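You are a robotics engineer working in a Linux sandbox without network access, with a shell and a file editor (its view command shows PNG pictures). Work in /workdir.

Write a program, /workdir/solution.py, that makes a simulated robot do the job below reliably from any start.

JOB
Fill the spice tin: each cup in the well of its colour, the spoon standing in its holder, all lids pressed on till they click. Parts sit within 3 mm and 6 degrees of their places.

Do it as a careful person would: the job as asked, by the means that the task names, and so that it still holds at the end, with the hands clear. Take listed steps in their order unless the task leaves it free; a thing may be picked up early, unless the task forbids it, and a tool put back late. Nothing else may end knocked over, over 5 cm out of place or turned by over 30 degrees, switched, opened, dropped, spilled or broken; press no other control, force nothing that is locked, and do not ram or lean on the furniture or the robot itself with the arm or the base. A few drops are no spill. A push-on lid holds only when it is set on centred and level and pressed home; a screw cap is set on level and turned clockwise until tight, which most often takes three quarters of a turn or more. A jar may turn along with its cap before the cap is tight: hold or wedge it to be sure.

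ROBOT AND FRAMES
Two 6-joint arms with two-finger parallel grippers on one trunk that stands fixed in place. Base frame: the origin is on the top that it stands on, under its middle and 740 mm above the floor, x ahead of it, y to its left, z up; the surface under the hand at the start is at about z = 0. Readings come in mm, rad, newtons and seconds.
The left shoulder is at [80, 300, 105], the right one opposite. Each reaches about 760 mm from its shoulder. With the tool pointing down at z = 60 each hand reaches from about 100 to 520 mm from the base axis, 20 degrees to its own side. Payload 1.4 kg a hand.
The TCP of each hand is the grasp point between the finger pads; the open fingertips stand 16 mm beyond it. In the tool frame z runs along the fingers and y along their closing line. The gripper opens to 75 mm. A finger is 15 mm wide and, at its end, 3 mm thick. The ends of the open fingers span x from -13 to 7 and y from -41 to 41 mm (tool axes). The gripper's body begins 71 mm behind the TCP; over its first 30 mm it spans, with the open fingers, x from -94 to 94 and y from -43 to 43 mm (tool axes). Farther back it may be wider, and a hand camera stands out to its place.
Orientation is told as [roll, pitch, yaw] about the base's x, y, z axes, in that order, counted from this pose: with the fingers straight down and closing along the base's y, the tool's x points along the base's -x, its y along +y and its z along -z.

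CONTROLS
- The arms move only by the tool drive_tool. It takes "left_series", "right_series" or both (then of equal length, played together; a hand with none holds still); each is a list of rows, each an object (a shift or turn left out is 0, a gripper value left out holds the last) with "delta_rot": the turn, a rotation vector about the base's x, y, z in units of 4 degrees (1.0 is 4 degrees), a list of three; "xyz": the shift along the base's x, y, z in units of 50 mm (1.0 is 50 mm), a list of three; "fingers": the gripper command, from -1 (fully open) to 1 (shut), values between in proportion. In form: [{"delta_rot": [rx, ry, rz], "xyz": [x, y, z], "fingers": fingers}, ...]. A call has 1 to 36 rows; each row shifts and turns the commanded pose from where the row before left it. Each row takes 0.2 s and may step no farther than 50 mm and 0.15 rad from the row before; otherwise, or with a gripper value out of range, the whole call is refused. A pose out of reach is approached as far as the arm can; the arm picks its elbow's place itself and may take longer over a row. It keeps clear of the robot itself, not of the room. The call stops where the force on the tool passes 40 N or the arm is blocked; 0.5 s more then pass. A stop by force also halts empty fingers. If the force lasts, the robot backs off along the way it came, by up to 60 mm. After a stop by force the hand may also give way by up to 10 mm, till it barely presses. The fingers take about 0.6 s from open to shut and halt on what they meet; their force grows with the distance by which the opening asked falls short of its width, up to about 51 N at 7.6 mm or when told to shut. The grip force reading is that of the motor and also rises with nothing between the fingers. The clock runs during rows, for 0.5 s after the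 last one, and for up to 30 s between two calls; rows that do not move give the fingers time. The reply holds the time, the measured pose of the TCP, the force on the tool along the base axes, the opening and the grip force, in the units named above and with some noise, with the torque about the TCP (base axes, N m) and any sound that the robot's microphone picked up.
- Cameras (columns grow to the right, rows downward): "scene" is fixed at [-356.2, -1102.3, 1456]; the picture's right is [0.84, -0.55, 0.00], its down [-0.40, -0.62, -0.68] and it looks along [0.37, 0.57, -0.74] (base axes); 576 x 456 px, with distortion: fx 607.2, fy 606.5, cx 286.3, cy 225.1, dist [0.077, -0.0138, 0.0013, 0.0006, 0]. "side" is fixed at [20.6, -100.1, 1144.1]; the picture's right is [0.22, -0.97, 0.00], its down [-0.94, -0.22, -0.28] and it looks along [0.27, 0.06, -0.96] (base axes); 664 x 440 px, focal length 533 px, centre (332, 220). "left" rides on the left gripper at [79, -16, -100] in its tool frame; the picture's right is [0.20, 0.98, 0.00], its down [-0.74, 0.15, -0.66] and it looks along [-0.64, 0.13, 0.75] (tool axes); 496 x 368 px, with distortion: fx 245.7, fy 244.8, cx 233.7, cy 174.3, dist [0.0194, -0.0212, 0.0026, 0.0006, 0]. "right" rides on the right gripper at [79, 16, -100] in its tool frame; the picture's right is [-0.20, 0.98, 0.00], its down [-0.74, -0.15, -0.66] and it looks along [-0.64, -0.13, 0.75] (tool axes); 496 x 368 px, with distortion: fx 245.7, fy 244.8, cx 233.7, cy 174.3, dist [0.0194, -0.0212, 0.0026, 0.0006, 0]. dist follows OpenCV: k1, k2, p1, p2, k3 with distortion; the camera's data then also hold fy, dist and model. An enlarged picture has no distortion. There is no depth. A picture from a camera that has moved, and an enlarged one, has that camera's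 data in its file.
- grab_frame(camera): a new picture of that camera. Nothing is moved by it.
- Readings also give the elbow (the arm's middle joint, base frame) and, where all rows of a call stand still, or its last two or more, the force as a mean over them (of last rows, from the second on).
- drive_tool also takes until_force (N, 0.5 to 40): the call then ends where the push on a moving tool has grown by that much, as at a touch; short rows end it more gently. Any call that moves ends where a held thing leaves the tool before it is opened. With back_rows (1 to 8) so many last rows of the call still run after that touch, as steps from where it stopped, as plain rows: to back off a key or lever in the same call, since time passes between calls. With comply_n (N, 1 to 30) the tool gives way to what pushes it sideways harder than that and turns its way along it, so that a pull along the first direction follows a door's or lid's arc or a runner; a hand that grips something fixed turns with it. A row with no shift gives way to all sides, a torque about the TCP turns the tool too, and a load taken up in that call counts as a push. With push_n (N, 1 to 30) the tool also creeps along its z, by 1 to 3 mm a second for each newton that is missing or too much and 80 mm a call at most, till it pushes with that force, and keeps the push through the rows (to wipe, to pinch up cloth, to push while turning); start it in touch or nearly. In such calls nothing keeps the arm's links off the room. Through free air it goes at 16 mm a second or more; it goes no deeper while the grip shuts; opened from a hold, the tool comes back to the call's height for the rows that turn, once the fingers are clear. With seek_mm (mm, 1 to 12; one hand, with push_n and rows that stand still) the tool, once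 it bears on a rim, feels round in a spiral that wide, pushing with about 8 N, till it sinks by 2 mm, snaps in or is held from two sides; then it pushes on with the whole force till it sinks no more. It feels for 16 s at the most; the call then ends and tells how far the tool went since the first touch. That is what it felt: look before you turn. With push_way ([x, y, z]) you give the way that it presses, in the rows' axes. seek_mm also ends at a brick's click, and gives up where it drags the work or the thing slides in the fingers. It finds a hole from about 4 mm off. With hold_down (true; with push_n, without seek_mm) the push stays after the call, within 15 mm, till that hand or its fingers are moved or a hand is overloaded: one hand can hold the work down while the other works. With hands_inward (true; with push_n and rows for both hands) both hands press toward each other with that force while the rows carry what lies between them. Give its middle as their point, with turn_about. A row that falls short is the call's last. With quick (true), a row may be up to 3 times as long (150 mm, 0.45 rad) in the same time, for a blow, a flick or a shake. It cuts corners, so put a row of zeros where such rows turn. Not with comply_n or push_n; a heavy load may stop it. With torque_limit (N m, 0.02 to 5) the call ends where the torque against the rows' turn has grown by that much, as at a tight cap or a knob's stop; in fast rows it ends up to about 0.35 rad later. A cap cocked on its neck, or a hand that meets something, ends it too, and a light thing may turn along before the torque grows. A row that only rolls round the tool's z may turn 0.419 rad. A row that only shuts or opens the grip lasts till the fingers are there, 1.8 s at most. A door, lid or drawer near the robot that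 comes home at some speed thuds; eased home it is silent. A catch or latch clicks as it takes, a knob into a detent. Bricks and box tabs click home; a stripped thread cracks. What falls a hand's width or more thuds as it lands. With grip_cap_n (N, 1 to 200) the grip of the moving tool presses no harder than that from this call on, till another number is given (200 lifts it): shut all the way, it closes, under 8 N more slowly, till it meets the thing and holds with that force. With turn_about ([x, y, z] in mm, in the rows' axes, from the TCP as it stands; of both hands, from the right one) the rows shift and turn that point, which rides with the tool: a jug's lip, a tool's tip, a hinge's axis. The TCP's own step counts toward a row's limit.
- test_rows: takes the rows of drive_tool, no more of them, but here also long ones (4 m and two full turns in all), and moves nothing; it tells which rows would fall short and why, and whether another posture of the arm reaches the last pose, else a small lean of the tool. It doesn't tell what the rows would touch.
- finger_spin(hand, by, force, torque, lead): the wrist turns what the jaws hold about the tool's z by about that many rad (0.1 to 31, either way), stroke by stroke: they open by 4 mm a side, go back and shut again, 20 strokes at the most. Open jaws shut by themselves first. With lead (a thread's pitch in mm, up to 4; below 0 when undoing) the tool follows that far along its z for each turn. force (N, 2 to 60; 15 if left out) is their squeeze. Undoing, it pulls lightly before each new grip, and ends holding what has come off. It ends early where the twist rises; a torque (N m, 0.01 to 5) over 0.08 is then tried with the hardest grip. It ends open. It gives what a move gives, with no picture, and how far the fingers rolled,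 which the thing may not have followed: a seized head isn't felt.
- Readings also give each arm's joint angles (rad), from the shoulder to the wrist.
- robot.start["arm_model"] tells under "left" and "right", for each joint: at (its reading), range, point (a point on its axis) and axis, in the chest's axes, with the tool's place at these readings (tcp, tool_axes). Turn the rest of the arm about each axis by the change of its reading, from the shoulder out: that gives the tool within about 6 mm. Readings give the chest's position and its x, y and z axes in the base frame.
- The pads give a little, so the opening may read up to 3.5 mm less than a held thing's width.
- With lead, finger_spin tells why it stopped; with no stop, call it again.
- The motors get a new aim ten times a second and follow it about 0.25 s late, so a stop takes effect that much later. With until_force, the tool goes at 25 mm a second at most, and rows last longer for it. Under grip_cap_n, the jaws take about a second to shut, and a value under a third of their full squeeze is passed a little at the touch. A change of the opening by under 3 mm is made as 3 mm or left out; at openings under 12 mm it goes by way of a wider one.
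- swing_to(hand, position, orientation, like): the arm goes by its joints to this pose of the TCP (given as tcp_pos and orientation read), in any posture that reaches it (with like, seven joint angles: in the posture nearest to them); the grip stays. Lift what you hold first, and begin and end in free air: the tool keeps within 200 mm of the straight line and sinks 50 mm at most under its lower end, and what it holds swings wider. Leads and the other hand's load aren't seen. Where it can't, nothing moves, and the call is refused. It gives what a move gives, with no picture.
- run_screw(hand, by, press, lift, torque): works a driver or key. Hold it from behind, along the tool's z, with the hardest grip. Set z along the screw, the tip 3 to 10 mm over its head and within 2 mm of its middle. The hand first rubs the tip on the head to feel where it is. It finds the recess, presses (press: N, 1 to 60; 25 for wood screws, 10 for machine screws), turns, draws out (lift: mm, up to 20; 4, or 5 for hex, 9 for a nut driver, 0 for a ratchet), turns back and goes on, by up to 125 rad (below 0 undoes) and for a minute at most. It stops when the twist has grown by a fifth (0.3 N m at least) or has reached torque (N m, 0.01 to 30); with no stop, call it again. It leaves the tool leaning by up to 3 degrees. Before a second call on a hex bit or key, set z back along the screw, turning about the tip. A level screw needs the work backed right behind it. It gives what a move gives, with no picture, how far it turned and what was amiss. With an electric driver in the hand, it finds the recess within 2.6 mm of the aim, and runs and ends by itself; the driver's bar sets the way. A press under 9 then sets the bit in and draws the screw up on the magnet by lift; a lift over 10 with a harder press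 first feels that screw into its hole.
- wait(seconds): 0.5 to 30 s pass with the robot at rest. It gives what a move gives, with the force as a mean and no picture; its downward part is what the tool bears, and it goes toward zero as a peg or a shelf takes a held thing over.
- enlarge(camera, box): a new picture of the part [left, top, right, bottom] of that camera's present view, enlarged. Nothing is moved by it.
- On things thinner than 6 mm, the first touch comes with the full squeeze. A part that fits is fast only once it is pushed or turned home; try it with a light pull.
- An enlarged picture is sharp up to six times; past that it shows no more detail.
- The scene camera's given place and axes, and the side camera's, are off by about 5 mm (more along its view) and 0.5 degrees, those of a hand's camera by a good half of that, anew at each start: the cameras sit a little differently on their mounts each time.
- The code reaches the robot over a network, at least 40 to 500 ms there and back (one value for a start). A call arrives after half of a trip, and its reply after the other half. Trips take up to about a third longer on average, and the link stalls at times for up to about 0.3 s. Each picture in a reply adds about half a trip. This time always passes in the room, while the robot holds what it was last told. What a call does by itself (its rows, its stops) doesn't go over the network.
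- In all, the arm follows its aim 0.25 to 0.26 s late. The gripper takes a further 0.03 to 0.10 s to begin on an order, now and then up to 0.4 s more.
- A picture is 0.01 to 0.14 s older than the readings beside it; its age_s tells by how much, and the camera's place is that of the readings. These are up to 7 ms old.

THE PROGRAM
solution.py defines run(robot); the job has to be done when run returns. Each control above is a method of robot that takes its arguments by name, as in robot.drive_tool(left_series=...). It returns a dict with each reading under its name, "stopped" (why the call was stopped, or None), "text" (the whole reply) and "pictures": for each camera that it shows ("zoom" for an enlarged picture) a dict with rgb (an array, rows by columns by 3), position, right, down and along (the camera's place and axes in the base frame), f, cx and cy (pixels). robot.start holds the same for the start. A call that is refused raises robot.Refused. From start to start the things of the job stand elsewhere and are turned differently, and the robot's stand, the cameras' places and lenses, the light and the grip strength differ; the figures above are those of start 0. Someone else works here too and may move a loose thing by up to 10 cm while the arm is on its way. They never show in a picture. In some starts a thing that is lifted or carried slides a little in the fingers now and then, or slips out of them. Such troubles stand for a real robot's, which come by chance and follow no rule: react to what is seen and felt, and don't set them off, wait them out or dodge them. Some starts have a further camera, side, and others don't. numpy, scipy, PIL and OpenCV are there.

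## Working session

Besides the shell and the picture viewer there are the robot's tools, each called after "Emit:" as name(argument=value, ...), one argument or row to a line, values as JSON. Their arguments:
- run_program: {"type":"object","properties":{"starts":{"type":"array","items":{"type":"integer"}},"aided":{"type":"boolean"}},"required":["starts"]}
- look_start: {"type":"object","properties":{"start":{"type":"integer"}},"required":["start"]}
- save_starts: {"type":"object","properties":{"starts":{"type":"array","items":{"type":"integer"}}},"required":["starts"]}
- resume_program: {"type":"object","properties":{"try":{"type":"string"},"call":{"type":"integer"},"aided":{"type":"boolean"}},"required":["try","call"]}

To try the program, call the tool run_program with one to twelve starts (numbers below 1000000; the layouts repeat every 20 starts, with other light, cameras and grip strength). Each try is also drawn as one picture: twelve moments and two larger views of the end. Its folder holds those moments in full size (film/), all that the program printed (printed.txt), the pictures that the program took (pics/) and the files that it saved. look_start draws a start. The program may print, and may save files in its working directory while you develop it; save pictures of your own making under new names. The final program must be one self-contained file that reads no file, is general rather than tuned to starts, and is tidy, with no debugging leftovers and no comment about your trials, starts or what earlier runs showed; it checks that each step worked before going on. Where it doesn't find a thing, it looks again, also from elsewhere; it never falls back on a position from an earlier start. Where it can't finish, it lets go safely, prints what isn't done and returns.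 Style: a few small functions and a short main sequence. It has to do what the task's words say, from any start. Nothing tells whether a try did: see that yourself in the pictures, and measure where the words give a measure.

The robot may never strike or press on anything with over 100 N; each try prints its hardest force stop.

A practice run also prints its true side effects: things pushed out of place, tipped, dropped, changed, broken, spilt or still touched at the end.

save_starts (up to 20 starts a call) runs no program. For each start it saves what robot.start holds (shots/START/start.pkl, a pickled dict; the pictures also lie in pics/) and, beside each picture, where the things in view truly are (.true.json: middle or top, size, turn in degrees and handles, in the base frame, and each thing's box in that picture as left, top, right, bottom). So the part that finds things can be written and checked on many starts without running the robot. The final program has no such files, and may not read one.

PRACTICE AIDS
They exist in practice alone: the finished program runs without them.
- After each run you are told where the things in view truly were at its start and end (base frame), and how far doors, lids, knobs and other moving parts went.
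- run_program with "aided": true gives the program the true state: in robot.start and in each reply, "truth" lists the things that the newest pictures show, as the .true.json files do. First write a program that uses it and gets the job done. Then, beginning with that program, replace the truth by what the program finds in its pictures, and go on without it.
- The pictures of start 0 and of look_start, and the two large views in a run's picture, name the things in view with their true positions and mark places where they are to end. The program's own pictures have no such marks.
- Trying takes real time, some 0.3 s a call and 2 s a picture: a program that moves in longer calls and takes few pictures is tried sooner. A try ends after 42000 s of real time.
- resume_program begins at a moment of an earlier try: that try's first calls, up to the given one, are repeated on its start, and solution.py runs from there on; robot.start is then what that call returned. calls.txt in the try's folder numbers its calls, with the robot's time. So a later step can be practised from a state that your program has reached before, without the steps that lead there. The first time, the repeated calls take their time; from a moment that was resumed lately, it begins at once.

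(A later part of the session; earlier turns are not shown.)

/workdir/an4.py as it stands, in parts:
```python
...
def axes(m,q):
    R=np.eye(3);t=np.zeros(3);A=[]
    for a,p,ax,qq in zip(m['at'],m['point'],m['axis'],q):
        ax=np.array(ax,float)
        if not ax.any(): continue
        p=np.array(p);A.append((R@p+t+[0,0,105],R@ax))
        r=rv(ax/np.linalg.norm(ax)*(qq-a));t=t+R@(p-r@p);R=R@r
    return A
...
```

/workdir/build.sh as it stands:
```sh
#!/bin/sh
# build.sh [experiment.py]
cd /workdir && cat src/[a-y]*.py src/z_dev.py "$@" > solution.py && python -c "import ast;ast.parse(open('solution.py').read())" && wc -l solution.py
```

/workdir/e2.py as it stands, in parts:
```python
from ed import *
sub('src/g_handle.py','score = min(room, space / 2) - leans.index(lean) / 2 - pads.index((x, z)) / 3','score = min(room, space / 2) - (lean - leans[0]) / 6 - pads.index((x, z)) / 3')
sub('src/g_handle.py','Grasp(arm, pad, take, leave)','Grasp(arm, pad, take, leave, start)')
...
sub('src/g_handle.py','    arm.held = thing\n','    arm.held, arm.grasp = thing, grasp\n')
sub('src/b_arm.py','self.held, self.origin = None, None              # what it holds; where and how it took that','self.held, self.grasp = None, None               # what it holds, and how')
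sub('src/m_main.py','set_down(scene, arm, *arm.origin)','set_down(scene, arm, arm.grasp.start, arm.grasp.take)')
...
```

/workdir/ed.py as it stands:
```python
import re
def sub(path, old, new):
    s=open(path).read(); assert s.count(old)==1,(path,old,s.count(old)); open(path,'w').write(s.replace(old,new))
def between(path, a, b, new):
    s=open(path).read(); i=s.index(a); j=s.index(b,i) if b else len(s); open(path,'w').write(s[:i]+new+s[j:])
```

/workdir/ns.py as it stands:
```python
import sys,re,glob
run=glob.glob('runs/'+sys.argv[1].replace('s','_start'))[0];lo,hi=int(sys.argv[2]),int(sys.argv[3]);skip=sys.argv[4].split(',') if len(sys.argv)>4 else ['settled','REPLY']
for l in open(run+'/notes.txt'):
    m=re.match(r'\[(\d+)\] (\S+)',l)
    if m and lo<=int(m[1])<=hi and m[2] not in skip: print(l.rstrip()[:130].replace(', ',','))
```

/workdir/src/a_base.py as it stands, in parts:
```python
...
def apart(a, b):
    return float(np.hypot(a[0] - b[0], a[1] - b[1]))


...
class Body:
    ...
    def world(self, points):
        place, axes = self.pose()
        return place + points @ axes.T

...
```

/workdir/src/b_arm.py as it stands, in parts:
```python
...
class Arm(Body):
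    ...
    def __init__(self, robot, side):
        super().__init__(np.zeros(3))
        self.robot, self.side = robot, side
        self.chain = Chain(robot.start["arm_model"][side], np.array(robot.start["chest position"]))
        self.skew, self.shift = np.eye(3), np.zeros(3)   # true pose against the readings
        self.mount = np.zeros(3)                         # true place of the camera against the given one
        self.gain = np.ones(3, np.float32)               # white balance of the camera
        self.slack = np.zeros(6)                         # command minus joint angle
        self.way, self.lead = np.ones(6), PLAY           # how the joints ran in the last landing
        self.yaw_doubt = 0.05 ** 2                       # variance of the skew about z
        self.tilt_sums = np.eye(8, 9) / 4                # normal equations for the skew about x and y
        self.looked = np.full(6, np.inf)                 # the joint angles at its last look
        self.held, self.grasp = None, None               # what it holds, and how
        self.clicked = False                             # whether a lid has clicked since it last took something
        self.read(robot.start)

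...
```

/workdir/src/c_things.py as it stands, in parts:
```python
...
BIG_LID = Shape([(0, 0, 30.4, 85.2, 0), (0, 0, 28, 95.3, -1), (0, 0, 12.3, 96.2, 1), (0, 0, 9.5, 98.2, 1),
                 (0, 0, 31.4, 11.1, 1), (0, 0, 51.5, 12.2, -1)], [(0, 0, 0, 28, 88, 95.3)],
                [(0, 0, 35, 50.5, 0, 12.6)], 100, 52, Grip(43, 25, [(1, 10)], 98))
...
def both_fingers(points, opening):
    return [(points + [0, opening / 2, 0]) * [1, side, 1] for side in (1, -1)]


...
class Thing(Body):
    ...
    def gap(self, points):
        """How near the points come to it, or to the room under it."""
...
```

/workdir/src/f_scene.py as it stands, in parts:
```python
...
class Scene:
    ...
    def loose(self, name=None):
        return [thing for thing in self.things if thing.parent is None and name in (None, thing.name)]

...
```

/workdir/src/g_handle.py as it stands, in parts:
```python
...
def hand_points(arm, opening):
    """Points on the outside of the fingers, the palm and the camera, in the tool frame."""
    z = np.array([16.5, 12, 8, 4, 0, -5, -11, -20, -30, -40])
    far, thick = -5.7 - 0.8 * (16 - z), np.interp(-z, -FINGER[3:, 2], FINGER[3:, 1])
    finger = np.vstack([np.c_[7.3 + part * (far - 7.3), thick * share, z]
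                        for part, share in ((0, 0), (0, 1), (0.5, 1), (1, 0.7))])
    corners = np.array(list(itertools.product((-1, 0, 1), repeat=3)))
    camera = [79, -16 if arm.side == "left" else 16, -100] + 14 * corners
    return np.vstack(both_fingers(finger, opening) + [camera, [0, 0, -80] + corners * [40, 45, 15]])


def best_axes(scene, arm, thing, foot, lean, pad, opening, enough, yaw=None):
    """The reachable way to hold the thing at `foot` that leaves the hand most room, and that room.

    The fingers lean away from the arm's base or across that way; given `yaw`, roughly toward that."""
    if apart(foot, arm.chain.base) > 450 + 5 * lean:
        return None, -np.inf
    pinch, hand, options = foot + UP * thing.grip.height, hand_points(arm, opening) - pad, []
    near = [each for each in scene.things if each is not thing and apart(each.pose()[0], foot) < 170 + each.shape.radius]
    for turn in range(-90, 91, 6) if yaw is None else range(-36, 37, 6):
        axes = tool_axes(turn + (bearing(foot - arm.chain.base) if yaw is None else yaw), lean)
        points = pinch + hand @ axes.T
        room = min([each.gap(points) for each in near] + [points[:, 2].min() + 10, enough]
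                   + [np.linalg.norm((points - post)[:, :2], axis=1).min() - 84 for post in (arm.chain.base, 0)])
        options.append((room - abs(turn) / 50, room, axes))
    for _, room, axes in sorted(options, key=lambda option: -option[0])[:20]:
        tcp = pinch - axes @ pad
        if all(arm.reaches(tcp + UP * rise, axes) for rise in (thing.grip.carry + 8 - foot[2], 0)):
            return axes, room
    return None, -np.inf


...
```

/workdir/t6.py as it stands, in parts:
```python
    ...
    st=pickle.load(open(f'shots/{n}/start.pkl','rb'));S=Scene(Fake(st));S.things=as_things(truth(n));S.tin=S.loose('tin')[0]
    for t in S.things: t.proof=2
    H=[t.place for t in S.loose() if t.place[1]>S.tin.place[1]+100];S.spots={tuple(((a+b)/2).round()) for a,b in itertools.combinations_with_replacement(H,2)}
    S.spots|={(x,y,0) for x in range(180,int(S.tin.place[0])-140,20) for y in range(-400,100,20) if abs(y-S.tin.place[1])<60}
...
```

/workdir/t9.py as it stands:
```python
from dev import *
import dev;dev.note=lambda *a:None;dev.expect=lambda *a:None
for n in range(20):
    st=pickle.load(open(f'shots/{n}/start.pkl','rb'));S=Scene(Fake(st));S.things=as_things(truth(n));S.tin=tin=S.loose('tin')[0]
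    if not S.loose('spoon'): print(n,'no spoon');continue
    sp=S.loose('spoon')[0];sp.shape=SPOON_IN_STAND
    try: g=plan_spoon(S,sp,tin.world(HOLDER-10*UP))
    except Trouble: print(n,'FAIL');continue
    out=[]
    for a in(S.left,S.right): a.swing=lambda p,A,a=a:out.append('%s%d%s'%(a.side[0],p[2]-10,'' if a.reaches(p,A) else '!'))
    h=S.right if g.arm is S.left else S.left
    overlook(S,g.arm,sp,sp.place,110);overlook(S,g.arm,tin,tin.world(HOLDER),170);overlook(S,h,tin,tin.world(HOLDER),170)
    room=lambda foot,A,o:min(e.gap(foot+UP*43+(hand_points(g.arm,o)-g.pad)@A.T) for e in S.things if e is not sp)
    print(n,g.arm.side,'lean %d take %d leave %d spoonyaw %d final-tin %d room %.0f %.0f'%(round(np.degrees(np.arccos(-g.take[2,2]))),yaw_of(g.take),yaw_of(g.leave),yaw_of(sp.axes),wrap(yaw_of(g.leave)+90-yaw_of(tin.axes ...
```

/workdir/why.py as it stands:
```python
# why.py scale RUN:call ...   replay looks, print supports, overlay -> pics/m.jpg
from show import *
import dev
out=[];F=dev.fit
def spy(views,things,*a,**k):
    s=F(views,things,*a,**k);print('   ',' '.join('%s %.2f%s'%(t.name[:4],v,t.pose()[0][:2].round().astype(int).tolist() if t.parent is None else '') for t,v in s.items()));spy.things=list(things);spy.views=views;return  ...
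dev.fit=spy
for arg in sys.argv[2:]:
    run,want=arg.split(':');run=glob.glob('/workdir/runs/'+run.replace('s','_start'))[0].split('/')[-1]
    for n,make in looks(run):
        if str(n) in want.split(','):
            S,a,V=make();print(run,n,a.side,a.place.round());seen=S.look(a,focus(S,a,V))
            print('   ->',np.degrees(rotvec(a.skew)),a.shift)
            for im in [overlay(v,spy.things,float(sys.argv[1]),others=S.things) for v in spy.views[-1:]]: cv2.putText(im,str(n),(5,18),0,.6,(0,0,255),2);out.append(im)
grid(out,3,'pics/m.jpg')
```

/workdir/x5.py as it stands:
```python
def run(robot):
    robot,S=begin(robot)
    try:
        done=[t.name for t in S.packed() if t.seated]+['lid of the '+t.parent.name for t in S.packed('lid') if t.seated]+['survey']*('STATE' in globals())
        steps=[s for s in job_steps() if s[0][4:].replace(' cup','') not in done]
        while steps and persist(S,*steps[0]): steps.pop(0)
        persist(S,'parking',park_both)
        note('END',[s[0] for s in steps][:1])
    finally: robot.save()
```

Emit:
run_program(
  starts=[19],
)

```text
start 19: the program ran to its end; ended at 117 s after 450 calls; force stops 0; side effects: none; picture: runs/027_start19/film.png
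truly, at the start (base frame, mm): round spice tin middle [310.0, -105.0, 25.0], turned -85.0 degrees; little brass spoon middle [398.0, 365.0, 30.0], turned -91.0 degrees; mustard cup middle [184.0, 94.0, 25.0], turned -91.0 degrees; masoor cup middle [186.0, 186.0, 25.0], turned -91.0 degrees; turmeric cup middle [188.0, 278.0, 25.0], turned -91.0 degrees; fennel cup middle [190.0, 370.0, 25.0], turned -91.0 degrees; cumin cup middle [288.0, 92.0, 25.0], turned -91.0 degrees; chilli cup middle [290.0, 184.0, 25.0], turned -91.0 degrees; urad cup middle [292.0, 275.0, 25.0], turned -91.0 degrees; clear cup lid middle [294.0, 367.0, 16.0], turned -91.0 degrees; clear cup lid middle [392.0, 89.0, 16.0], turned -91.0 degrees; clear cup lid middle [394.0, 181.0, 16.0], turned -91.0 degrees; clear cup lid middle [396.0, 273.0, 16.0], turned -91.0 degrees; clear cup lid middle [198.0, -298.0, 16.0], turned -88.0 degrees; clear cup lid middle [302.0, -294.0, 16.0], turned -88.0 degrees; clear cup lid middle [406.0, -291.0, 16.0], turned -88.0 degrees
truly, at the end (base frame, mm): round spice tin middle [310.0, -105.0, 25.0], turned -85.0 degrees; little brass spoon middle [398.0, 365.0, 30.0], turned -91.0 degrees; mustard cup middle [184.0, 94.0, 25.0], turned -91.0 degrees; masoor cup middle [186.0, 186.0, 25.0], turned -91.0 degrees; turmeric cup middle [188.0, 278.0, 25.0], turned -91.0 degrees; fennel cup middle [190.0, 370.0, 25.0], turned -91.0 degrees; cumin cup middle [288.0, 92.0, 25.0], turned -91.0 degrees; chilli cup middle [290.0, 184.0, 25.0], turned -91.0 degrees; urad cup middle [292.0, 275.0, 25.0], turned -91.0 degrees; clear cup lid middle [294.0, 367.0, 16.0], turned -91.0 degrees; clear cup lid middle [392.0, 89.0, 16.0], turned -91.0 degrees; clear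 cup lid middle [394.0, 181.0, 16.0], turned -91.0 degrees; clear cup lid middle [396.0, 273.0, 16.0], turned -91.0 degrees; clear cup lid middle [198.0, -298.0, 16.0], turned -88.0 degrees; clear cup lid middle [302.0, -294.0, 16.0], turned -88.0 degrees; clear cup lid middle [406.0, -291.0, 16.0], turned -88.0 degrees
10 52 -1 -105:134 -90:130 -75:134 -60:130 -45:116 -30:158 -15:174 0:172 15:134 30:96 45:114 60:128 75:134 90:132 105:132
10 30 0 -105:140 -90:134 -75:136 -60:132 -45:130 -30:168 -15:182 0:182 15:150 30:110 45:116 60:130 75:136 90:134 105:138
20 52 -1 -105:164* -90:130* -75:138 -60:136 -45:126 -30:170 -15:194 0:196 15:158 30:108 45:124 60:134 75:136 90:132 105:164*
0 52 -1 -105:136 -90:130 -75:130 -60:122 -45:112 -30:146 -15:154 0:150 15:116 30:88 45:104 60:120 75:130 90:132 105:136
10 52 1 -105:134 -90:130 -75:134 -60:130 -45:116 -30:158 -15:174 0:172 15:134 30:96 45:114 60:128 75:134 90:132 105:132
```

```bash
cd /workdir && python - <<'E'
from ed import *
f='src/g_handle.py'
sub(f,'''    camera = [79, -16 if arm.side == "left" else 16, -100] + 14 * corners
    return np.vstack(both_fingers(finger, opening) + [camera, [0, 0, -80] + corners * [40, 45, 15]])
''','''    return np.vstack(both_fingers(finger, opening) + [arm.camera + 14 * corners, [0, 0, -80] + corners * [40, 45, 15]])


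def room_to_robot(arm, tcp, axes):
    """How far the camera and the ends of the palm stay outside the zones that the robot keeps clear round itself."""
    points = tcp + np.array([arm.camera, [0, 57, -80], [0, -57, -80]]) @ axes.T
    return min(min(apart(point, arm.chain.base) - 80, apart(point, (0, 0)) - 100) for point in points)
''')
sub(f,'''        room = min([each.gap(points) for each in near] + [points[:, 2].min() + 10, enough]
                   + [np.linalg.norm((points - post)[:, :2], axis=1).min() - 84 for post in (arm.chain.base, 0)])
''','''        room = min([each.gap(points) for each in near]
                   + [points[:, 2].min() + 10, room_to_robot(arm, pinch - axes @ pad, axes), enough])
''')
sub('src/b_arm.py',"        self.skew, self.shift = np.eye(3)","        self.camera = np.array([79, -16 if side == \"left\" else 16, -100])\n        self.skew, self.shift = np.eye(3)")
sub('t6.py',"    for t in S.things: t.proof=2\n","    if not S.loose('big lid'): S.things.append(Thing('big lid',BIG_LID,S.tin.world(np.array([-50,-355,4.]))))\n    for t in S.things: t.proof=2\n")
E
(python t6.py 0 > /tmp/a.txt &) ; python t6.py 1 > /tmp/b.txt; sleep 3; cat /tmp/a.txt /tmp/b.txt | sed 's/\[[0-9.]*\]//g' | cut -c1-170; python t9.py 2>&1 | tail -21 | cut -c1-80 | paste - - - -
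```

```text
[6, 6, 6, 5, 4, 5]
0 L10~R10 L10~R10 R15 L10~R10 R20 L10~R15 L10~R10 R10 R10 R10 L10~R10 L10~R10 L10~R10 L10~R10 R10 4s
2 L10~R10 L10~R10 R15 L10~R10 R20 L10~R15 L10~R10 R10 R10 R10 L10~R10 L10~R10 L10~R10 L10~R10 R10 4s
4 R15 L10>R10 R10 R10 R10 L10>R10 R10 R10 R10 R10 R15 L20>R10 L10>R10 L10>R10 R15 3s
6 R10 R15 R10 R10 R10 L15>R10 R10 R10 R10 R10 R10 R20 L10>R10 L10>R10 R20 3s
8 L10~R10 L10~R15 R20 L10~R10 L10~R10 L10~R20 L10~R10 R10 R10 R15 L10~R10 L10~R10 L10~R10 L10~R10 R15 7s
10 R10 R10 R10 R10 R10 R20 R10 R10 R10 R10 R10 R10 L10>R10 L10>R10 R15 2s
12 L10~R10 L10~R10 R10 L10~R10 R10 L10~R10 R20 R10 R10 R10 L15~R10 L10~R10 L10~R10 L10~R10 R10 3s
14 L10~R10 L10~R10 R15 L10~R10 R20 L10~R15 L10~R10 R10 R10 R10 L10~R10 L10~R10 L10~R10 L10~R10 R10 4s
16 L10~R10 L10~R10 R15 L10~R10 R20 L10~R20 L10~R10 R10 R10 R15 L10~R10 L10~R10 L10~R10 L10~R10 R10 5s
18 L10~R10 L10~R10 R10 L10~R10 R15 L10~R10 R20 R10 R10 R10 L10~R10 L10~R10 L10~R10 L10~R10 R10 3s
1 R20 L15~R10 R10 R15 R10 L10>R10 R10 R10 R10 R10 R15 L10>R10 L10>R10 L10>R10 R10 3s
3 L10~R10 L10~R10 R15 L10~R10 R15 L10~R15 L10~R10 R10 R10 R10 L10~R10 L10~R10 L10~R10 L10~R10 R10 4s
5 L20~R10 L20~R10 R10 R20 R10 L10>R10 R10 R10 R10 R10 R20 L15>R10 L10>R10 L10>R10 R10 4s
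7 L10~R10 L10~R10 R10 L10~R10 R15 L10~R10 L10~R10 R10 R10 R10 L10~R10 L10~R10 L10~R10 L10~R10 R10 3s
9 R15 L10>R10 R10 R10 R10 L10>R10 R10 R10 R10 R10 R15 L20>R10 L10>R10 L10>R10 R15 3s
11 L10~R10 L10~R10 R15 L10~R10 R20 L10~R15 L10~R10 R10 R10 R10 L10~R10 L10~R10 L10~R10 L10~R10 R10 4s
13 L20~R10 L20~R10 R10 R20 R10 L10>R10 R10 R10 R10 R10 L10>R10 L10>R10 L10>R10 (lid) R10 4s
15 L10~R10 L10~R10 R15 L10~R10 R20 L10~R15 L10~R10 R10 R10 R10 L10~R10 L10~R10 L10~R10 L10~R10 R10 4s
17 L15~R10 L15~R10 R10 R20 R10 L10>R10 R10 R10 R10 R10 R20 L15>R10 L10>R10 L10>R10 R10 4s
19 L10>R20 L10>R20 R10 L10>R10 R15 L10>R10 L10>R10 R10 R10 R10 L10>R10 L10>R10 L10>R10 L10>R10 R10 7s
0 left lean 35 take -72 leave -31 spoonyaw 0 final-tin 52 room 75 5 l135 l170 r1	1 left lean 50 take -83 leave -29 spoonyaw 1 final-tin 59 room 78 5 l135 l170 r1	2 left lean 40 take -70 leave -19 spoonyaw 2 final-tin 60 room 75 5 l135 l170 r1	3 left lean 40 take -71 leave -32 spoonyaw 1 final-tin 58 room 75 5 l135 l170 r1
4 right lean 55 take 80 leave 4 spoonyaw 2 final-tin -86 room 21 7 r135 r170 l18	5 left lean 55 take -84 leave -33 spoonyaw 0 final-tin 58 room 77 4 l135 l170 r1	6 right lean 50 take 81 leave 0 spoonyaw 3 final-tin 88 room 26 8 r135 r170 l180	7 left lean 30 take -76 leave -42 spoonyaw -4 final-tin 47 room 75 5 l135 l170 r
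8 left lean 40 take -70 leave -29 spoonyaw 2 final-tin 58 room 75 5 l135 l170 r1	9 right lean 55 take 70 leave 7 spoonyaw -2 final-tin -84 room 15 7 r135 r170 l1	10 right lean 40 take 72 leave 0 spoonyaw 0 final-tin 87 room 18 8 r135 r170 l17	11 left lean 45 take -70 leave -33 spoonyaw 2 final-tin 64 room 73 5 l135 l170 r
12 left lean 45 take -77 leave -31 spoonyaw -5 final-tin 64 room 74 5 l135 l170 	13 left lean 50 take -84 leave -51 spoonyaw 0 final-tin 27 room 78 3 l135 l170 r	14 no spoon	15 left lean 35 take -74 leave -44 spoonyaw 4 final-tin 42 room 77 4 l135 l170 r
16 no spoon	17 left lean 55 take -84 leave -37 spoonyaw 0 final-tin 52 room 77 4 l135 l170 r	18 left lean 40 take -72 leave -33 spoonyaw 0 final-tin 58 room 75 5 l135 l170 r	19 left lean 30 take -79 leave -38 spoonyaw -1 final-tin 46 room 78 5 l135 l170 
```

```bash
cd /workdir && ./build.sh x5.py && python -c "import solution" && nproc
```

```text
1483 solution.py
2
```

Emit:
run_program(
  starts=[39,13,28,24,30,37],
  aided=true,
)

```text
start 39: the program ran to its end; ended at 891 s after 529 calls; force stops 0; side effects: none; picture: runs/028_start39/film.png
truly, at the start (base frame, mm): round spice tin middle [310.0, -105.0, 25.0], turned -85.0 degrees; little brass spoon middle [398.0, 365.0, 30.0], turned -91.0 degrees; mustard cup middle [184.0, 94.0, 25.0], turned -91.0 degrees; masoor cup middle [186.0, 186.0, 25.0], turned -91.0 degrees; turmeric cup middle [188.0, 278.0, 25.0], turned -91.0 degrees; fennel cup middle [190.0, 370.0, 25.0], turned -91.0 degrees; cumin cup middle [288.0, 92.0, 25.0], turned -91.0 degrees; chilli cup middle [290.0, 184.0, 25.0], turned -91.0 degrees; urad cup middle [292.0, 275.0, 25.0], turned -91.0 degrees; clear cup lid middle [294.0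, 367.0, 16.0], turned -91.0 degrees; clear cup lid middle [392.0, 89.0, 16.0], turned -91.0 degrees; clear cup lid middle [394.0, 181.0, 16.0], turned -91.0 degrees; clear cup lid middle [396.0, 273.0, 16.0], turned -91.0 degrees; clear cup lid middle [198.0, -298.0, 16.0], turned -88.0 degrees; clear cup lid middle [302.0, -294.0, 16.0], turned -88.0 degrees; clear cup lid middle [406.0, -291.0, 16.0], turned -88.0 degrees
truly, at the end (base frame, mm): round spice tin middle [319.0, -105.0, 25.0], turned -85.0 degrees; little brass spoon middle [401.0, -96.0, 38.0], turned -47.0 degrees; mustard cup middle [368.0, -68.0, 25.0], turned -111.0 degrees; masoor cup middle [186.0, 186.0, 25.0], turned -91.0 degrees; turmeric cup middle [318.0, -105.0, 25.0], turned 136.0 degrees; fennel cup middle [314.0, -44.0, 25.0], turned -167.0 degrees; cumin cup middle [268.0, -141.0, 25.0], turned -126.0 degrees; chilli cup middle [324.0, -166.0, 25.0], turned -117.0 degrees; urad cup middle [373.0, -131.0, 25.0], turned 113.0 degrees; clear cup lid middle [294.0, 367.0, 16.0], turned -91.0 degrees; clear cup lid middle [392.0, 89.0, 16.0], turned -91.0 degrees; clear cup lid middle [394.0, 181.0, 16.0], turned -91.0 degrees; clear cup lid middle [396.0, 273.0, 16.0], turned -91.0 degrees; clear cup lid middle [198.0, -298.0, 16.0], turned -88.0 degrees; clear cup lid middle [302.0, -294.0, 16.0], turned -88.0 degrees; clear cup lid middle [406.0, -291.0, 16.0], turned -88.0 degrees
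[164] TROUBLE the turmeric cup: the turmeric is not where it was
[203] TROUBLE the urad cup: the urad is not where it was
[230] TROUBLE the urad cup: the urad is not where it was
[247] TROUBLE the urad cup: the fingers do not come down round the urad
[338] TROUBLE the chilli cup: the chilli is not where it was
[361] TROUBLE the chilli cup: the chilli is not where it was
[459] TROUBLE the fennel cup: the fennel is not where it was
[508] TROUBLE the masoor cup: the masoor is not where it was
[512] TROUBLE the masoor cup: the masoor is not where it was
[516] TROUBLE the masoor cup: the masoor is not where it was
[520] TROUBLE the masoor cup: the masoor is not where it was
[524] TROUBLE the masoor cup: the masoor is not where it was
[528] TROUBLE the masoor cup: the masoor is not where it was
[529] END ['the masoor cup']

start 13: the program ran to its end; ended at 1355 s after 912 calls; force stops 0; side effects: none; picture: runs/028_start13/film.png
truly, at the start (base frame, mm): round spice tin middle [359.0, -201.0, 25.0], turned -79.0 degrees; little brass spoon middle [456.0, 272.0, 30.0], turned -90.0 degrees; mustard cup middle [245.0, -3.0, 25.0], turned -90.0 degrees; masoor cup middle [246.0, 89.0, 25.0], turned -90.0 degrees; turmeric cup middle [247.0, 181.0, 25.0], turned -90.0 degrees; fennel cup middle [248.0, 273.0, 25.0], turned -90.0 degrees; cumin cup middle [349.0, -4.0, 25.0], turned -90.0 degrees; chilli cup middle [350.0, 88.0, 25.0], turned -90.0 degrees; urad cup middle [351.0, 180.0, 25.0], turned -90.0 degrees; clear cup lid middle [352.0, 272.0, 16.0], turned -90.0 degrees; clear cup lid middle [454.0, 88.0, 16.0], turned -90.0 degrees; clear cup lid middle [455.0, 180.0, 16.0], turned -90.0 degrees; clear cup lid middle [241.0, -400.0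, 16.0], turned -87.0 degrees; clear cup lid middle [345.0, -395.0, 16.0], turned -87.0 degrees; clear cup lid middle [449.0, -389.0, 16.0], turned -87.0 degrees; big window lid middle [352.0, -569.0, 30.0], turned -87.0 degrees
truly, at the end (base frame, mm): round spice tin middle [360.0, -201.0, 25.0], turned -80.0 degrees; little brass spoon middle [440.0, -186.0, 38.0], turned -56.0 degrees; mustard cup middle [408.0, -162.0, 25.0], turned -89.0 degrees; masoor cup middle [303.0, -180.0, 25.0], turned -175.0 degrees; turmeric cup middle [360.0, -202.0, 25.0], turned -144.0 degrees; fennel cup middle [351.0, -141.0, 25.0], turned -88.0 degrees; cumin cup middle [313.0, -241.0, 25.0], turned -119.0 degrees; chilli cup middle [372.0, -262.0, 25.0], turned -93.0 degrees; urad cup middle [418.0, -221.0, 25.0], turned 154.0 degrees; clear cup lid middle [303.0, -180.0, 53.0], turned -172.0 degrees; clear cup lid middle [408.0, -162.0, 53.0], turned -109.0 degrees; clear cup lid middle [313.0, -241.0, 53.0], turned -167.0 degrees; clear cup lid middle [351.0, -141.0, 53.0], turned -165.0 degrees; clear cup lid middle [372.0, -262.0, 53.0], turned -36.0 degrees; clear cup lid middle [360.0, -202.0, 53.0], turned -54.0 degrees; clear cup lid middle [418.0, -221.0, 53.0], turned -62.0 degrees
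[909] TROUBLE the big lid: the big lid does not sit right
[912] END []

start 28: the program ran to its end; ended at 2430 s after 1175 calls; force stops 0; side effects: none; picture: runs/028_start28/film.png
truly, at the start (base frame, mm): round spice tin middle [406.0, -83.0, 25.0], turned -88.0 degrees; little brass spoon middle [449.0, 377.0, 30.0], turned -88.0 degrees; mustard cup middle [252.0, 93.0, 25.0], turned -88.0 degrees; masoor cup middle [248.0, 185.0, 25.0], turned -88.0 degrees; turmeric cup middle [245.0, 277.0, 25.0], turned -88.0 degrees; fennel cup middle [241.0, 369.0, 25.0], turned -88.0 degrees; cumin cup middle [356.0, 97.0, 25.0], turned -88.0 degrees; chilli cup middle [352.0, 189.0, 25.0], turned -88.0 degrees; urad cup middle [348.0, 281.0, 25.0], turned -88.0 degrees; clear cup lid middle [345.0, 373.0, 16.0], turned -88.0 degrees; clear cup lid middle [460.0, 102.0, 16.0], turned -88.0 degrees; clear cup lid middle [456.0, 193.0, 16.0], turned -88.0 degrees; clear cup lid middle [452.0, 285.0, 16.0], turned -88.0 degrees; clear cup lid middle [246.0, -291.0, 16.0], turned -90.0 degrees; clear cup lid middle [350.0, -292.0, 16.0], turned -90.0 degrees; clear cup lid middle [454.0, -293.0, 16.0], turned -90.0 degrees
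truly, at the end (base frame, mm): round spice tin middle [410.0, -84.0, 25.0], turned -90.0 degrees; little brass spoon middle [491.0, -83.0, 38.0], turned -36.0 degrees; mustard cup middle [463.0, -53.0, 25.0], turned -101.0 degrees; masoor cup middle [356.0, -53.0, 25.0], turned 135.0 degrees; turmeric cup middle [409.0, -84.0, 25.0], turned 174.0 degrees; fennel cup middle [409.0, -23.0, 25.0], turned -137.0 degrees; cumin cup middle [358.0, -114.0, 25.0], turned -126.0 degrees; chilli cup middle [410.0, -146.0, 25.0], turned -132.0 degrees; urad cup middle [463.0, -114.0, 25.0], turned 149.0 degrees; clear cup lid middle [356.0, -53.0, 53.0], turned 160.0 degrees; clear cup lid middle [410.0, -146.0, 53.0], turned 180.0 degrees; clear cup lid middle [358.0, -114.0, 53.0], turned -176.0 degrees; clear cup lid middle [409.0, -23.0, 53.0], turned 178.0 degrees; clear cup lid middle [409.0, -84.0, 53.0], turned -56.0 degrees; clear cup lid middle [463.0, -114.0, 53.0], turned -67.0 degrees; clear cup lid middle [463.0, -53.0, 53.0], turned -60.0 degrees
[208] TROUBLE the urad cup: the urad is not to be seen
[515] TROUBLE the lid of the turmeric cup: the fingers do not come down round the lid
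[931] TROUBLE the big lid: the big lid does not sit right
[935] TROUBLE the big lid: the big lid is not to be seen
[1011] TROUBLE the big lid: the big lid is not to be found
[1039] TROUBLE the big lid: the right hand cannot reach [ 280. -630.  135.]
[1106] TROUBLE the big lid: the big lid is not to be found
[1174] TROUBLE the big lid: the big lid is not to be found
[1175] END ['the big lid']

start 24: the program ran to its end; ended at 1505 s after 798 calls; force stops 0; side effects: none; picture: runs/028_start24/film.png
truly, at the start (base frame, mm): round spice tin middle [361.0, -272.0, 25.0], turned -89.0 degrees; little brass spoon middle [447.0, 208.0, 30.0], turned -88.0 degrees; mustard cup middle [250.0, -76.0, 25.0], turned -88.0 degrees; masoor cup middle [246.0, 16.0, 25.0], turned -88.0 degrees; turmeric cup middle [242.0, 108.0, 25.0], turned -88.0 degrees; fennel cup middle [239.0, 200.0, 25.0], turned -88.0 degrees; cumin cup middle [354.0, -72.0, 25.0], turned -88.0 degrees; chilli cup middle [350.0, 20.0, 25.0], turned -88.0 degrees; urad cup middle [346.0, 112.0, 25.0], turned -88.0 degrees; clear cup lid middle [343.0, 204.0, 16.0], turned -88.0 degrees; clear cup lid middle [458.0, -68.0, 16.0], turned -88.0 degrees; clear cup lid middle [454.0, 24.0, 16.0], turned -88.0 degrees; clear cup lid middle [450.0, 116.0, 16.0], turned -88.0 degrees; clear cup lid middle [240.0, -447.0, 16.0], turned -89.0 degrees; clear cup lid middle [344.0, -445.0, 16.0], turned -89.0 degrees; clear cup lid middle [448.0, -442.0, 16.0], turned -89.0 degrees
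truly, at the end (base frame, mm): round spice tin middle [363.0, -272.0, 25.0], turned -89.0 degrees; little brass spoon middle [445.0, -271.0, 38.0], turned -166.0 degrees; mustard cup middle [416.0, -240.0, 25.0], turned -93.0 degrees; masoor cup middle [310.0, -243.0, 25.0], turned -175.0 degrees; turmeric cup middle [363.0, -272.0, 25.0], turned -147.0 degrees; fennel cup middle [362.0, -211.0, 25.0], turned 123.0 degrees; cumin cup middle [311.0, -304.0, 25.0], turned -112.0 degrees; chilli cup middle [364.0, -333.0, 25.0], turned -63.0 degrees; urad cup middle [417.0, -302.0, 25.0], turned 178.0 degrees; clear cup lid middle [310.0, -243.0, 53.0], turned 180.0 degrees; clear cup lid middle [416.0, -240.0, 53.0], turned -109.0 degrees; clear cup lid middle [364.0, -333.0, 53.0], turned -173.0 degrees; clear cup lid middle [362.0, -211.0, 53.0], turned -162.0 degrees; clear cup lid middle [311.0, -304.0, 53.0], turned -50.0 degrees; clear cup lid middle [363.0, -272.0, 53.0], turned -56.0 degrees; clear cup lid middle [417.0, -302.0, 53.0], turned -72.0 degrees
[159] TROUBLE the urad cup: the urad is not to be seen
[798] END []

start 30: the program ran to its end; ended at 1203 s after 761 calls; force stops 0; side effects: none; picture: runs/028_start30/film.png
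truly, at the start (base frame, mm): round spice tin middle [312.0, -303.0, 25.0], turned -87.0 degrees; little brass spoon middle [418.0, 153.0, 30.0], turned -90.0 degrees; mustard cup middle [210.0, -123.0, 25.0], turned -90.0 degrees; masoor cup middle [210.0, -31.0, 25.0], turned -90.0 degrees; turmeric cup middle [210.0, 61.0, 25.0], turned -90.0 degrees; fennel cup middle [210.0, 153.0, 25.0], turned -90.0 degrees; cumin cup middle [314.0, -123.0, 25.0], turned -90.0 degrees; chilli cup middle [314.0, -31.0, 25.0], turned -90.0 degrees; urad cup middle [314.0, 61.0, 25.0], turned -90.0 degrees; clear cup lid middle [314.0, 153.0, 16.0], turned -90.0 degrees; clear cup lid middle [418.0, -123.0, 16.0], turned -90.0 degrees; clear cup lid middle [418.0, -31.0, 16.0], turned -90.0 degrees; clear cup lid middle [418.0, 61.0, 16.0], turned -90.0 degrees; clear cup lid middle [210.0, -475.0, 16.0], turned -90.0 degrees; clear cup lid middle [314.0, -475.0, 16.0], turned -90.0 degrees; clear cup lid middle [418.0, -475.0, 16.0], turned -90.0 degrees
truly, at the end (base frame, mm): round spice tin middle [315.0, -303.0, 25.0], turned -87.0 degrees; little brass spoon middle [396.0, -299.0, 38.0], turned 174.0 degrees; mustard cup middle [365.0, -270.0, 25.0], turned -87.0 degrees; masoor cup middle [260.0, -275.0, 25.0], turned -177.0 degrees; turmeric cup middle [314.0, -304.0, 25.0], turned -161.0 degrees; fennel cup middle [313.0, -242.0, 25.0], turned 127.0 degrees; cumin cup middle [263.0, -336.0, 25.0], turned -111.0 degrees; chilli cup middle [318.0, -364.0, 25.0], turned 117.0 degrees; urad cup middle [369.0, -332.0, 25.0], turned 173.0 degrees; clear cup lid middle [260.0, -275.0, 53.0], turned 178.0 degrees; clear cup lid middle [369.0, -332.0, 53.0], turned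 -122.0 degrees; clear cup lid middle [318.0, -364.0, 53.0], turned -144.0 degrees; clear cup lid middle [263.0, -336.0, 53.0], turned -147.0 degrees; clear cup lid middle [313.0, -242.0, 53.0], turned -28.0 degrees; clear cup lid middle [314.0, -304.0, 53.0], turned -54.0 degrees; clear cup lid middle [365.0, -270.0, 53.0], turned -59.0 degrees
[506] TROUBLE the lid of the cumin cup: the lid did not click
[719] TROUBLE the big lid: the tin is not where it was
[761] END []

start 37: the program ran to its end; ended at 2042 s after 1143 calls; force stops 0; side effects: none; picture: runs/028_start37/film.png
truly, at the start (base frame, mm): round spice tin middle [407.0, -197.0, 25.0], turned -90.0 degrees; little brass spoon middle [468.0, 253.0, 30.0], turned -90.0 degrees; mustard cup middle [260.0, -23.0, 25.0], turned -90.0 degrees; masoor cup middle [260.0, 69.0, 25.0], turned -90.0 degrees; turmeric cup middle [260.0, 161.0, 25.0], turned -90.0 degrees; fennel cup middle [260.0, 253.0, 25.0], turned -90.0 degrees; cumin cup middle [364.0, -23.0, 25.0], turned -90.0 degrees; chilli cup middle [364.0, 69.0, 25.0], turned -90.0 degrees; urad cup middle [364.0, 161.0, 25.0], turned -90.0 degrees; clear cup lid middle [364.0, 253.0, 16.0], turned -90.0 degrees; clear cup lid middle [468.0, -23.0, 16.0], turned -90.0 degrees; clear cup lid middle [468.0, 69.0, 16.0], turned -90.0 degrees; clear cup lid middle [468.0, 161.0, 16.0], turned -90.0 degrees; clear cup lid middle [239.0, -387.0, 16.0], turned -87.0 degrees; clear cup lid middle [343.0, -383.0, 16.0], turned -87.0 degrees; clear cup lid middle [447.0, -378.0, 16.0], turned -87.0 degrees
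truly, at the end (base frame, mm): round spice tin middle [409.0, -198.0, 25.0], turned -91.0 degrees; little brass spoon middle [492.0, -198.0, 38.0], turned -49.0 degrees; mustard cup middle [463.0, -167.0, 25.0], turned -96.0 degrees; masoor cup middle [356.0, -167.0, 25.0], turned -179.0 degrees; turmeric cup middle [409.0, -199.0, 25.0], turned -144.0 degrees; fennel cup middle [410.0, -138.0, 25.0], turned -86.0 degrees; cumin cup middle [356.0, -229.0, 25.0], turned -119.0 degrees; chilli cup middle [409.0, -260.0, 25.0], turned -70.0 degrees; urad cup middle [461.0, -230.0, 25.0], turned 140.0 degrees; clear cup lid middle [410.0, -138.0, 53.0], turned -171.0 degrees; clear cup lid middle [463.0, -167.0, 53.0], turned -106.0 degrees; clear cup lid middle [409.0, -260.0, 53.0], turned -163.0 degrees; clear cup lid middle [356.0, -229.0, 53.0], turned -171.0 degrees; clear cup lid middle [356.0, -167.0, 53.0], turned -37.0 degrees; clear cup lid middle [409.0, -199.0, 53.0], turned -55.0 degrees; clear cup lid middle [461.0, -230.0, 53.0], turned -67.0 degrees
[841] TROUBLE the big lid: the big lid does not sit right
[843] TROUBLE the big lid: the big lid is not to be seen
[916] TROUBLE the big lid: the big lid is not to be found
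[990] TROUBLE the big lid: the big lid is not to be found
[1064] TROUBLE the big lid: the big lid is not to be found
[1142] TROUBLE the big lid: the big lid is not to be found
[1143] END ['the big lid']
```

```bash
cd /workdir; python ns.py 028s39 495 516; echo; python ns.py 028s37 825 846; echo;  python ns.py 028s28 915 936; echo; python ns.py 028s13 900 912
```

```text
[497] mouth [0.8,0.4,10.8] [-0.1,-0.6] TRUE [-0.3,64.4] z8 t6
[500] sunk [1.5,-0.8,0.4] [-0.4,0.1] [0.6,0.6,6.6] TRUE [1.3,60.2] z4 t0
[504] seated fennel [0.9,-0.8,0.6] 0.2 TRUE [0.3,61.2] z4 t0
[504] DONE the fennel cup
[504] relay masoor [180.4,207.8,4.0] [185.0,84.0,4.0] 10
[508] TROUBLE the masoor cup: the masoor is not where it was
[508] fetch masoor [185.9,178.5,4.0] 20
[512] TROUBLE the masoor cup: the masoor is not where it was
[512] relay masoor [181.7,204.7,4.0] [185.0,84.0,4.0] 10
[516] TROUBLE the masoor cup: the masoor is not where it was
[516] fetch masoor [185.9,177.3,4.0] 20

[826] mouth [1.5,0.2,14.8] [0.7,-1.1]
[831] mouth [0.3,0.7,14.5] [-0.2,-0.5]
[833] sunk [0.5,0.1,1.3] [-0.4,-0.5] [3.6,0.8,1.3]
[836] press 10 [2.1,0.9,10.4] [405.8,-199.6,88.3]
[837] press 16 [-1.9,0.2,12.5] [405.7,-200.1,87.5]
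[838] press 22 [0.3,0.1,17.9] [405.1,-199.6,86.2]
[841] TROUBLE the big lid: the big lid does not sit right
[843] TROUBLE the big lid: the big lid is not to be seen
[845] search big lid [340.0,-210.0,135.0]

[915] mouth [1.0,1.1,11.9] [-1.5,-0.3]
[923] mouth [1.1,0.6,7.9] [-3.4,-1.6]
[925] sunk [-0.4,-1.6,0.8] [-2.0,-1.8] [4.1,2.1,7.5]
[928] press 10 [1.0,1.4,16.6] [399.8,-86.4,84.5]
[931] TROUBLE the big lid: the big lid does not sit right
[935] TROUBLE the big lid: the big lid is not to be seen

[901] sunk [0.6,0.0,3.6] [0.9,1.8] [2.7,0.3,1.1]
[904] press 10 [0.4,0.2,3.2] [357.5,-202.6,90.5]
[905] press 16 [0.4,0.4,7.6] [357.1,-202.6,89.5]
[906] press 22 [1.7,2.2,13.2] [357.4,-202.5,88.1]
[909] TROUBLE the big lid: the big lid does not sit right
[911] seated big lid [0.9,0.7,0.2] 0.8
[911] DONE the big lid
[912] DONE parking
[912] END []
```

```bash
cd /workdir && python why.py 1 028s39:507,511 028s37:840,843 028s28:930,934 | cut -c1-170
```

```text
028_start39 507 left [178. 208. 125.]
    maso 0.72[186, 179] lid 0.63[293, 359]
    maso 0.72[186, 179] lid 0.62[294, 360]
    maso 0.71[186, 178] lid 0.62[292, 357]
    maso 0.68[188, 182] lid 0.56[305, 373]
   -> [ 0.22  3.47 -0.5 ] [-0.   0.  -0.6]
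028_start39 511 right [183. 172. 126.]
    maso 0.84[182, 205]
    maso 0.84[182, 205]
    maso 0.84[182, 205]
    maso 0.58[185, 216]
   -> [-3.25  2.2   2.34] [ -0.    -0.   -10.24]
028_start37 843 right [ 362. -216.  145.]
    tin 0.00[411, -202] maso 0.48 cumi 0.62 must 0.79 turm 0.71 urad 0.73 chil 0.63 lid 0.59 lid 0.68 lid 0.78 big  0.77 fenn 0.57 lid 0.69 spoo 0.59 lid 0.58 lid 0.65 li
    tin 0.00[411, -202] maso 0.48 cumi 0.62 must 0.79 turm 0.71 urad 0.73 chil 0.63 lid 0.59 lid 0.68 lid 0.78 big  0.77 fenn 0.57 lid 0.69 spoo 0.59 lid 0.58 lid 0.65 li
    tin 0.00[409, -202] maso 0.53 cumi 0.56 must 0.52 turm 0.66 urad 0.57 chil 0.51 lid 0.49 lid 0.60 lid 0.37 big  0.48 fenn 0.57 lid 0.36 spoo 0.24 lid 0.72 lid 0.40 li
    tin 0.38[414, -201] maso 0.55 cumi 0.62 must 0.80 turm 0.65 urad 0.67 chil 0.74 lid 0.61 lid 0.70 lid 0.76 big  0.36 fenn 0.56 lid 0.69 spoo 0.38 lid 0.52 lid 0.67 li
    tin 0.08[411, -201] maso 0.54 cumi 0.61 must 0.79 turm 0.71 urad 0.73 chil 0.60 lid 0.58 lid 0.66 lid 0.76 big  0.77 fenn 0.60 lid 0.69 spoo 0.55 lid 0.61 lid 0.68 li
    tin 0.00[408, -202] maso 0.51 cumi 0.52 must 0.41 turm 0.63 urad 0.37 chil 0.58 lid 0.45 lid 0.69 lid 0.33 big  0.77 fenn 0.60 lid 0.40 spoo 0.30 lid 0.69 lid 0.34 li
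    tin 0.00[411, -203] maso 0.52 cumi 0.57 must 0.49 turm 0.65 urad 0.70 chil 0.66 lid 0.57 lid 0.66 lid 0.80 big  0.58 fenn 0.57 lid 0.35 spoo 0.41 lid 0.59 lid 0.34 li
    tin 0.00[413, -201] maso 0.51 cumi 0.62 must 0.78 turm 0.66 urad 0.69 chil 0.67 lid 0.55 lid 0.69 lid 0.78 big  0.65 fenn 0.58 lid 0.72 spoo 0.27 lid 0.55 lid 0.67 li
   -> [-0.06 -0.39  0.11] [-0.   -0.    4.28]
028_start28 934 right [ 356. -112.  138.]
    tin 0.00[425, -81] must 0.29 chil 0.27 cumi 0.30 lid 0.29 lid 0.25 lid 0.28 turm 0.25 fenn 0.31 lid 0.23 lid 0.30 maso 0.30 lid 0.28 spoo 0.27 lid 0.24 urad 0.29 big 
    tin 0.00[404, -79] must 0.61 chil 0.51 cumi 0.33 lid 0.70 lid 0.58 lid 0.56 turm 0.63 fenn 0.58 lid 0.63 lid 0.56 maso 0.48 lid 0.56 spoo 0.30 lid 0.53 urad 0.65 big 
    tin 0.00[409, -88] must 0.27 chil 0.29 cumi 0.28 lid 0.29 lid 0.28 lid 0.27 turm 0.27 fenn 0.28 lid 0.26 lid 0.24 maso 0.33 lid 0.28 spoo 0.00 lid 0.23 urad 0.19 big 
    tin 0.00[438, -76] must 0.32 chil 0.33 cumi 0.35 lid 0.30 lid 0.36 lid 0.27 turm 0.24 fenn 0.27 lid 0.26 lid 0.29 maso 0.27 lid 0.26 spoo 0.30 lid 0.30 urad 0.42 big 
    tin 0.23[406, -75] must 0.42 chil 0.40 cumi 0.34 lid 0.25 lid 0.58 lid 0.38 turm 0.47 fenn 0.34 lid 0.29 lid 0.31 maso 0.33 lid 0.45 spoo 0.52 lid 0.46 urad 0.53 big 
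    tin 0.00[403, -80] must 0.59 chil 0.54 cumi 0.31 lid 0.71 lid 0.59 lid 0.52 turm 0.60 fenn 0.54 lid 0.66 lid 0.61 maso 0.50 lid 0.65 spoo 0.40 lid 0.64 urad 0.64 big 
    tin 0.00[404, -80] must 0.57 chil 0.59 cumi 0.39 lid 0.70 lid 0.62 lid 0.66 turm 0.61 fenn 0.53 lid 0.66 lid 0.63 maso 0.45 lid 0.34 spoo 0.45 lid 0.54 urad 0.62 big 
    tin 0.00[409, -80] must 0.33 chil 0.30 cumi 0.27 lid 0.58 lid 0.34 lid 0.35 turm 0.46 fenn 0.46 lid 0.51 lid 0.62 maso 0.41 lid 0.48 spoo 0.33 lid 0.35 urad 0.36 big 
   -> [-0.42  0.06  3.09] [-0.   -0.   -2.48]
```

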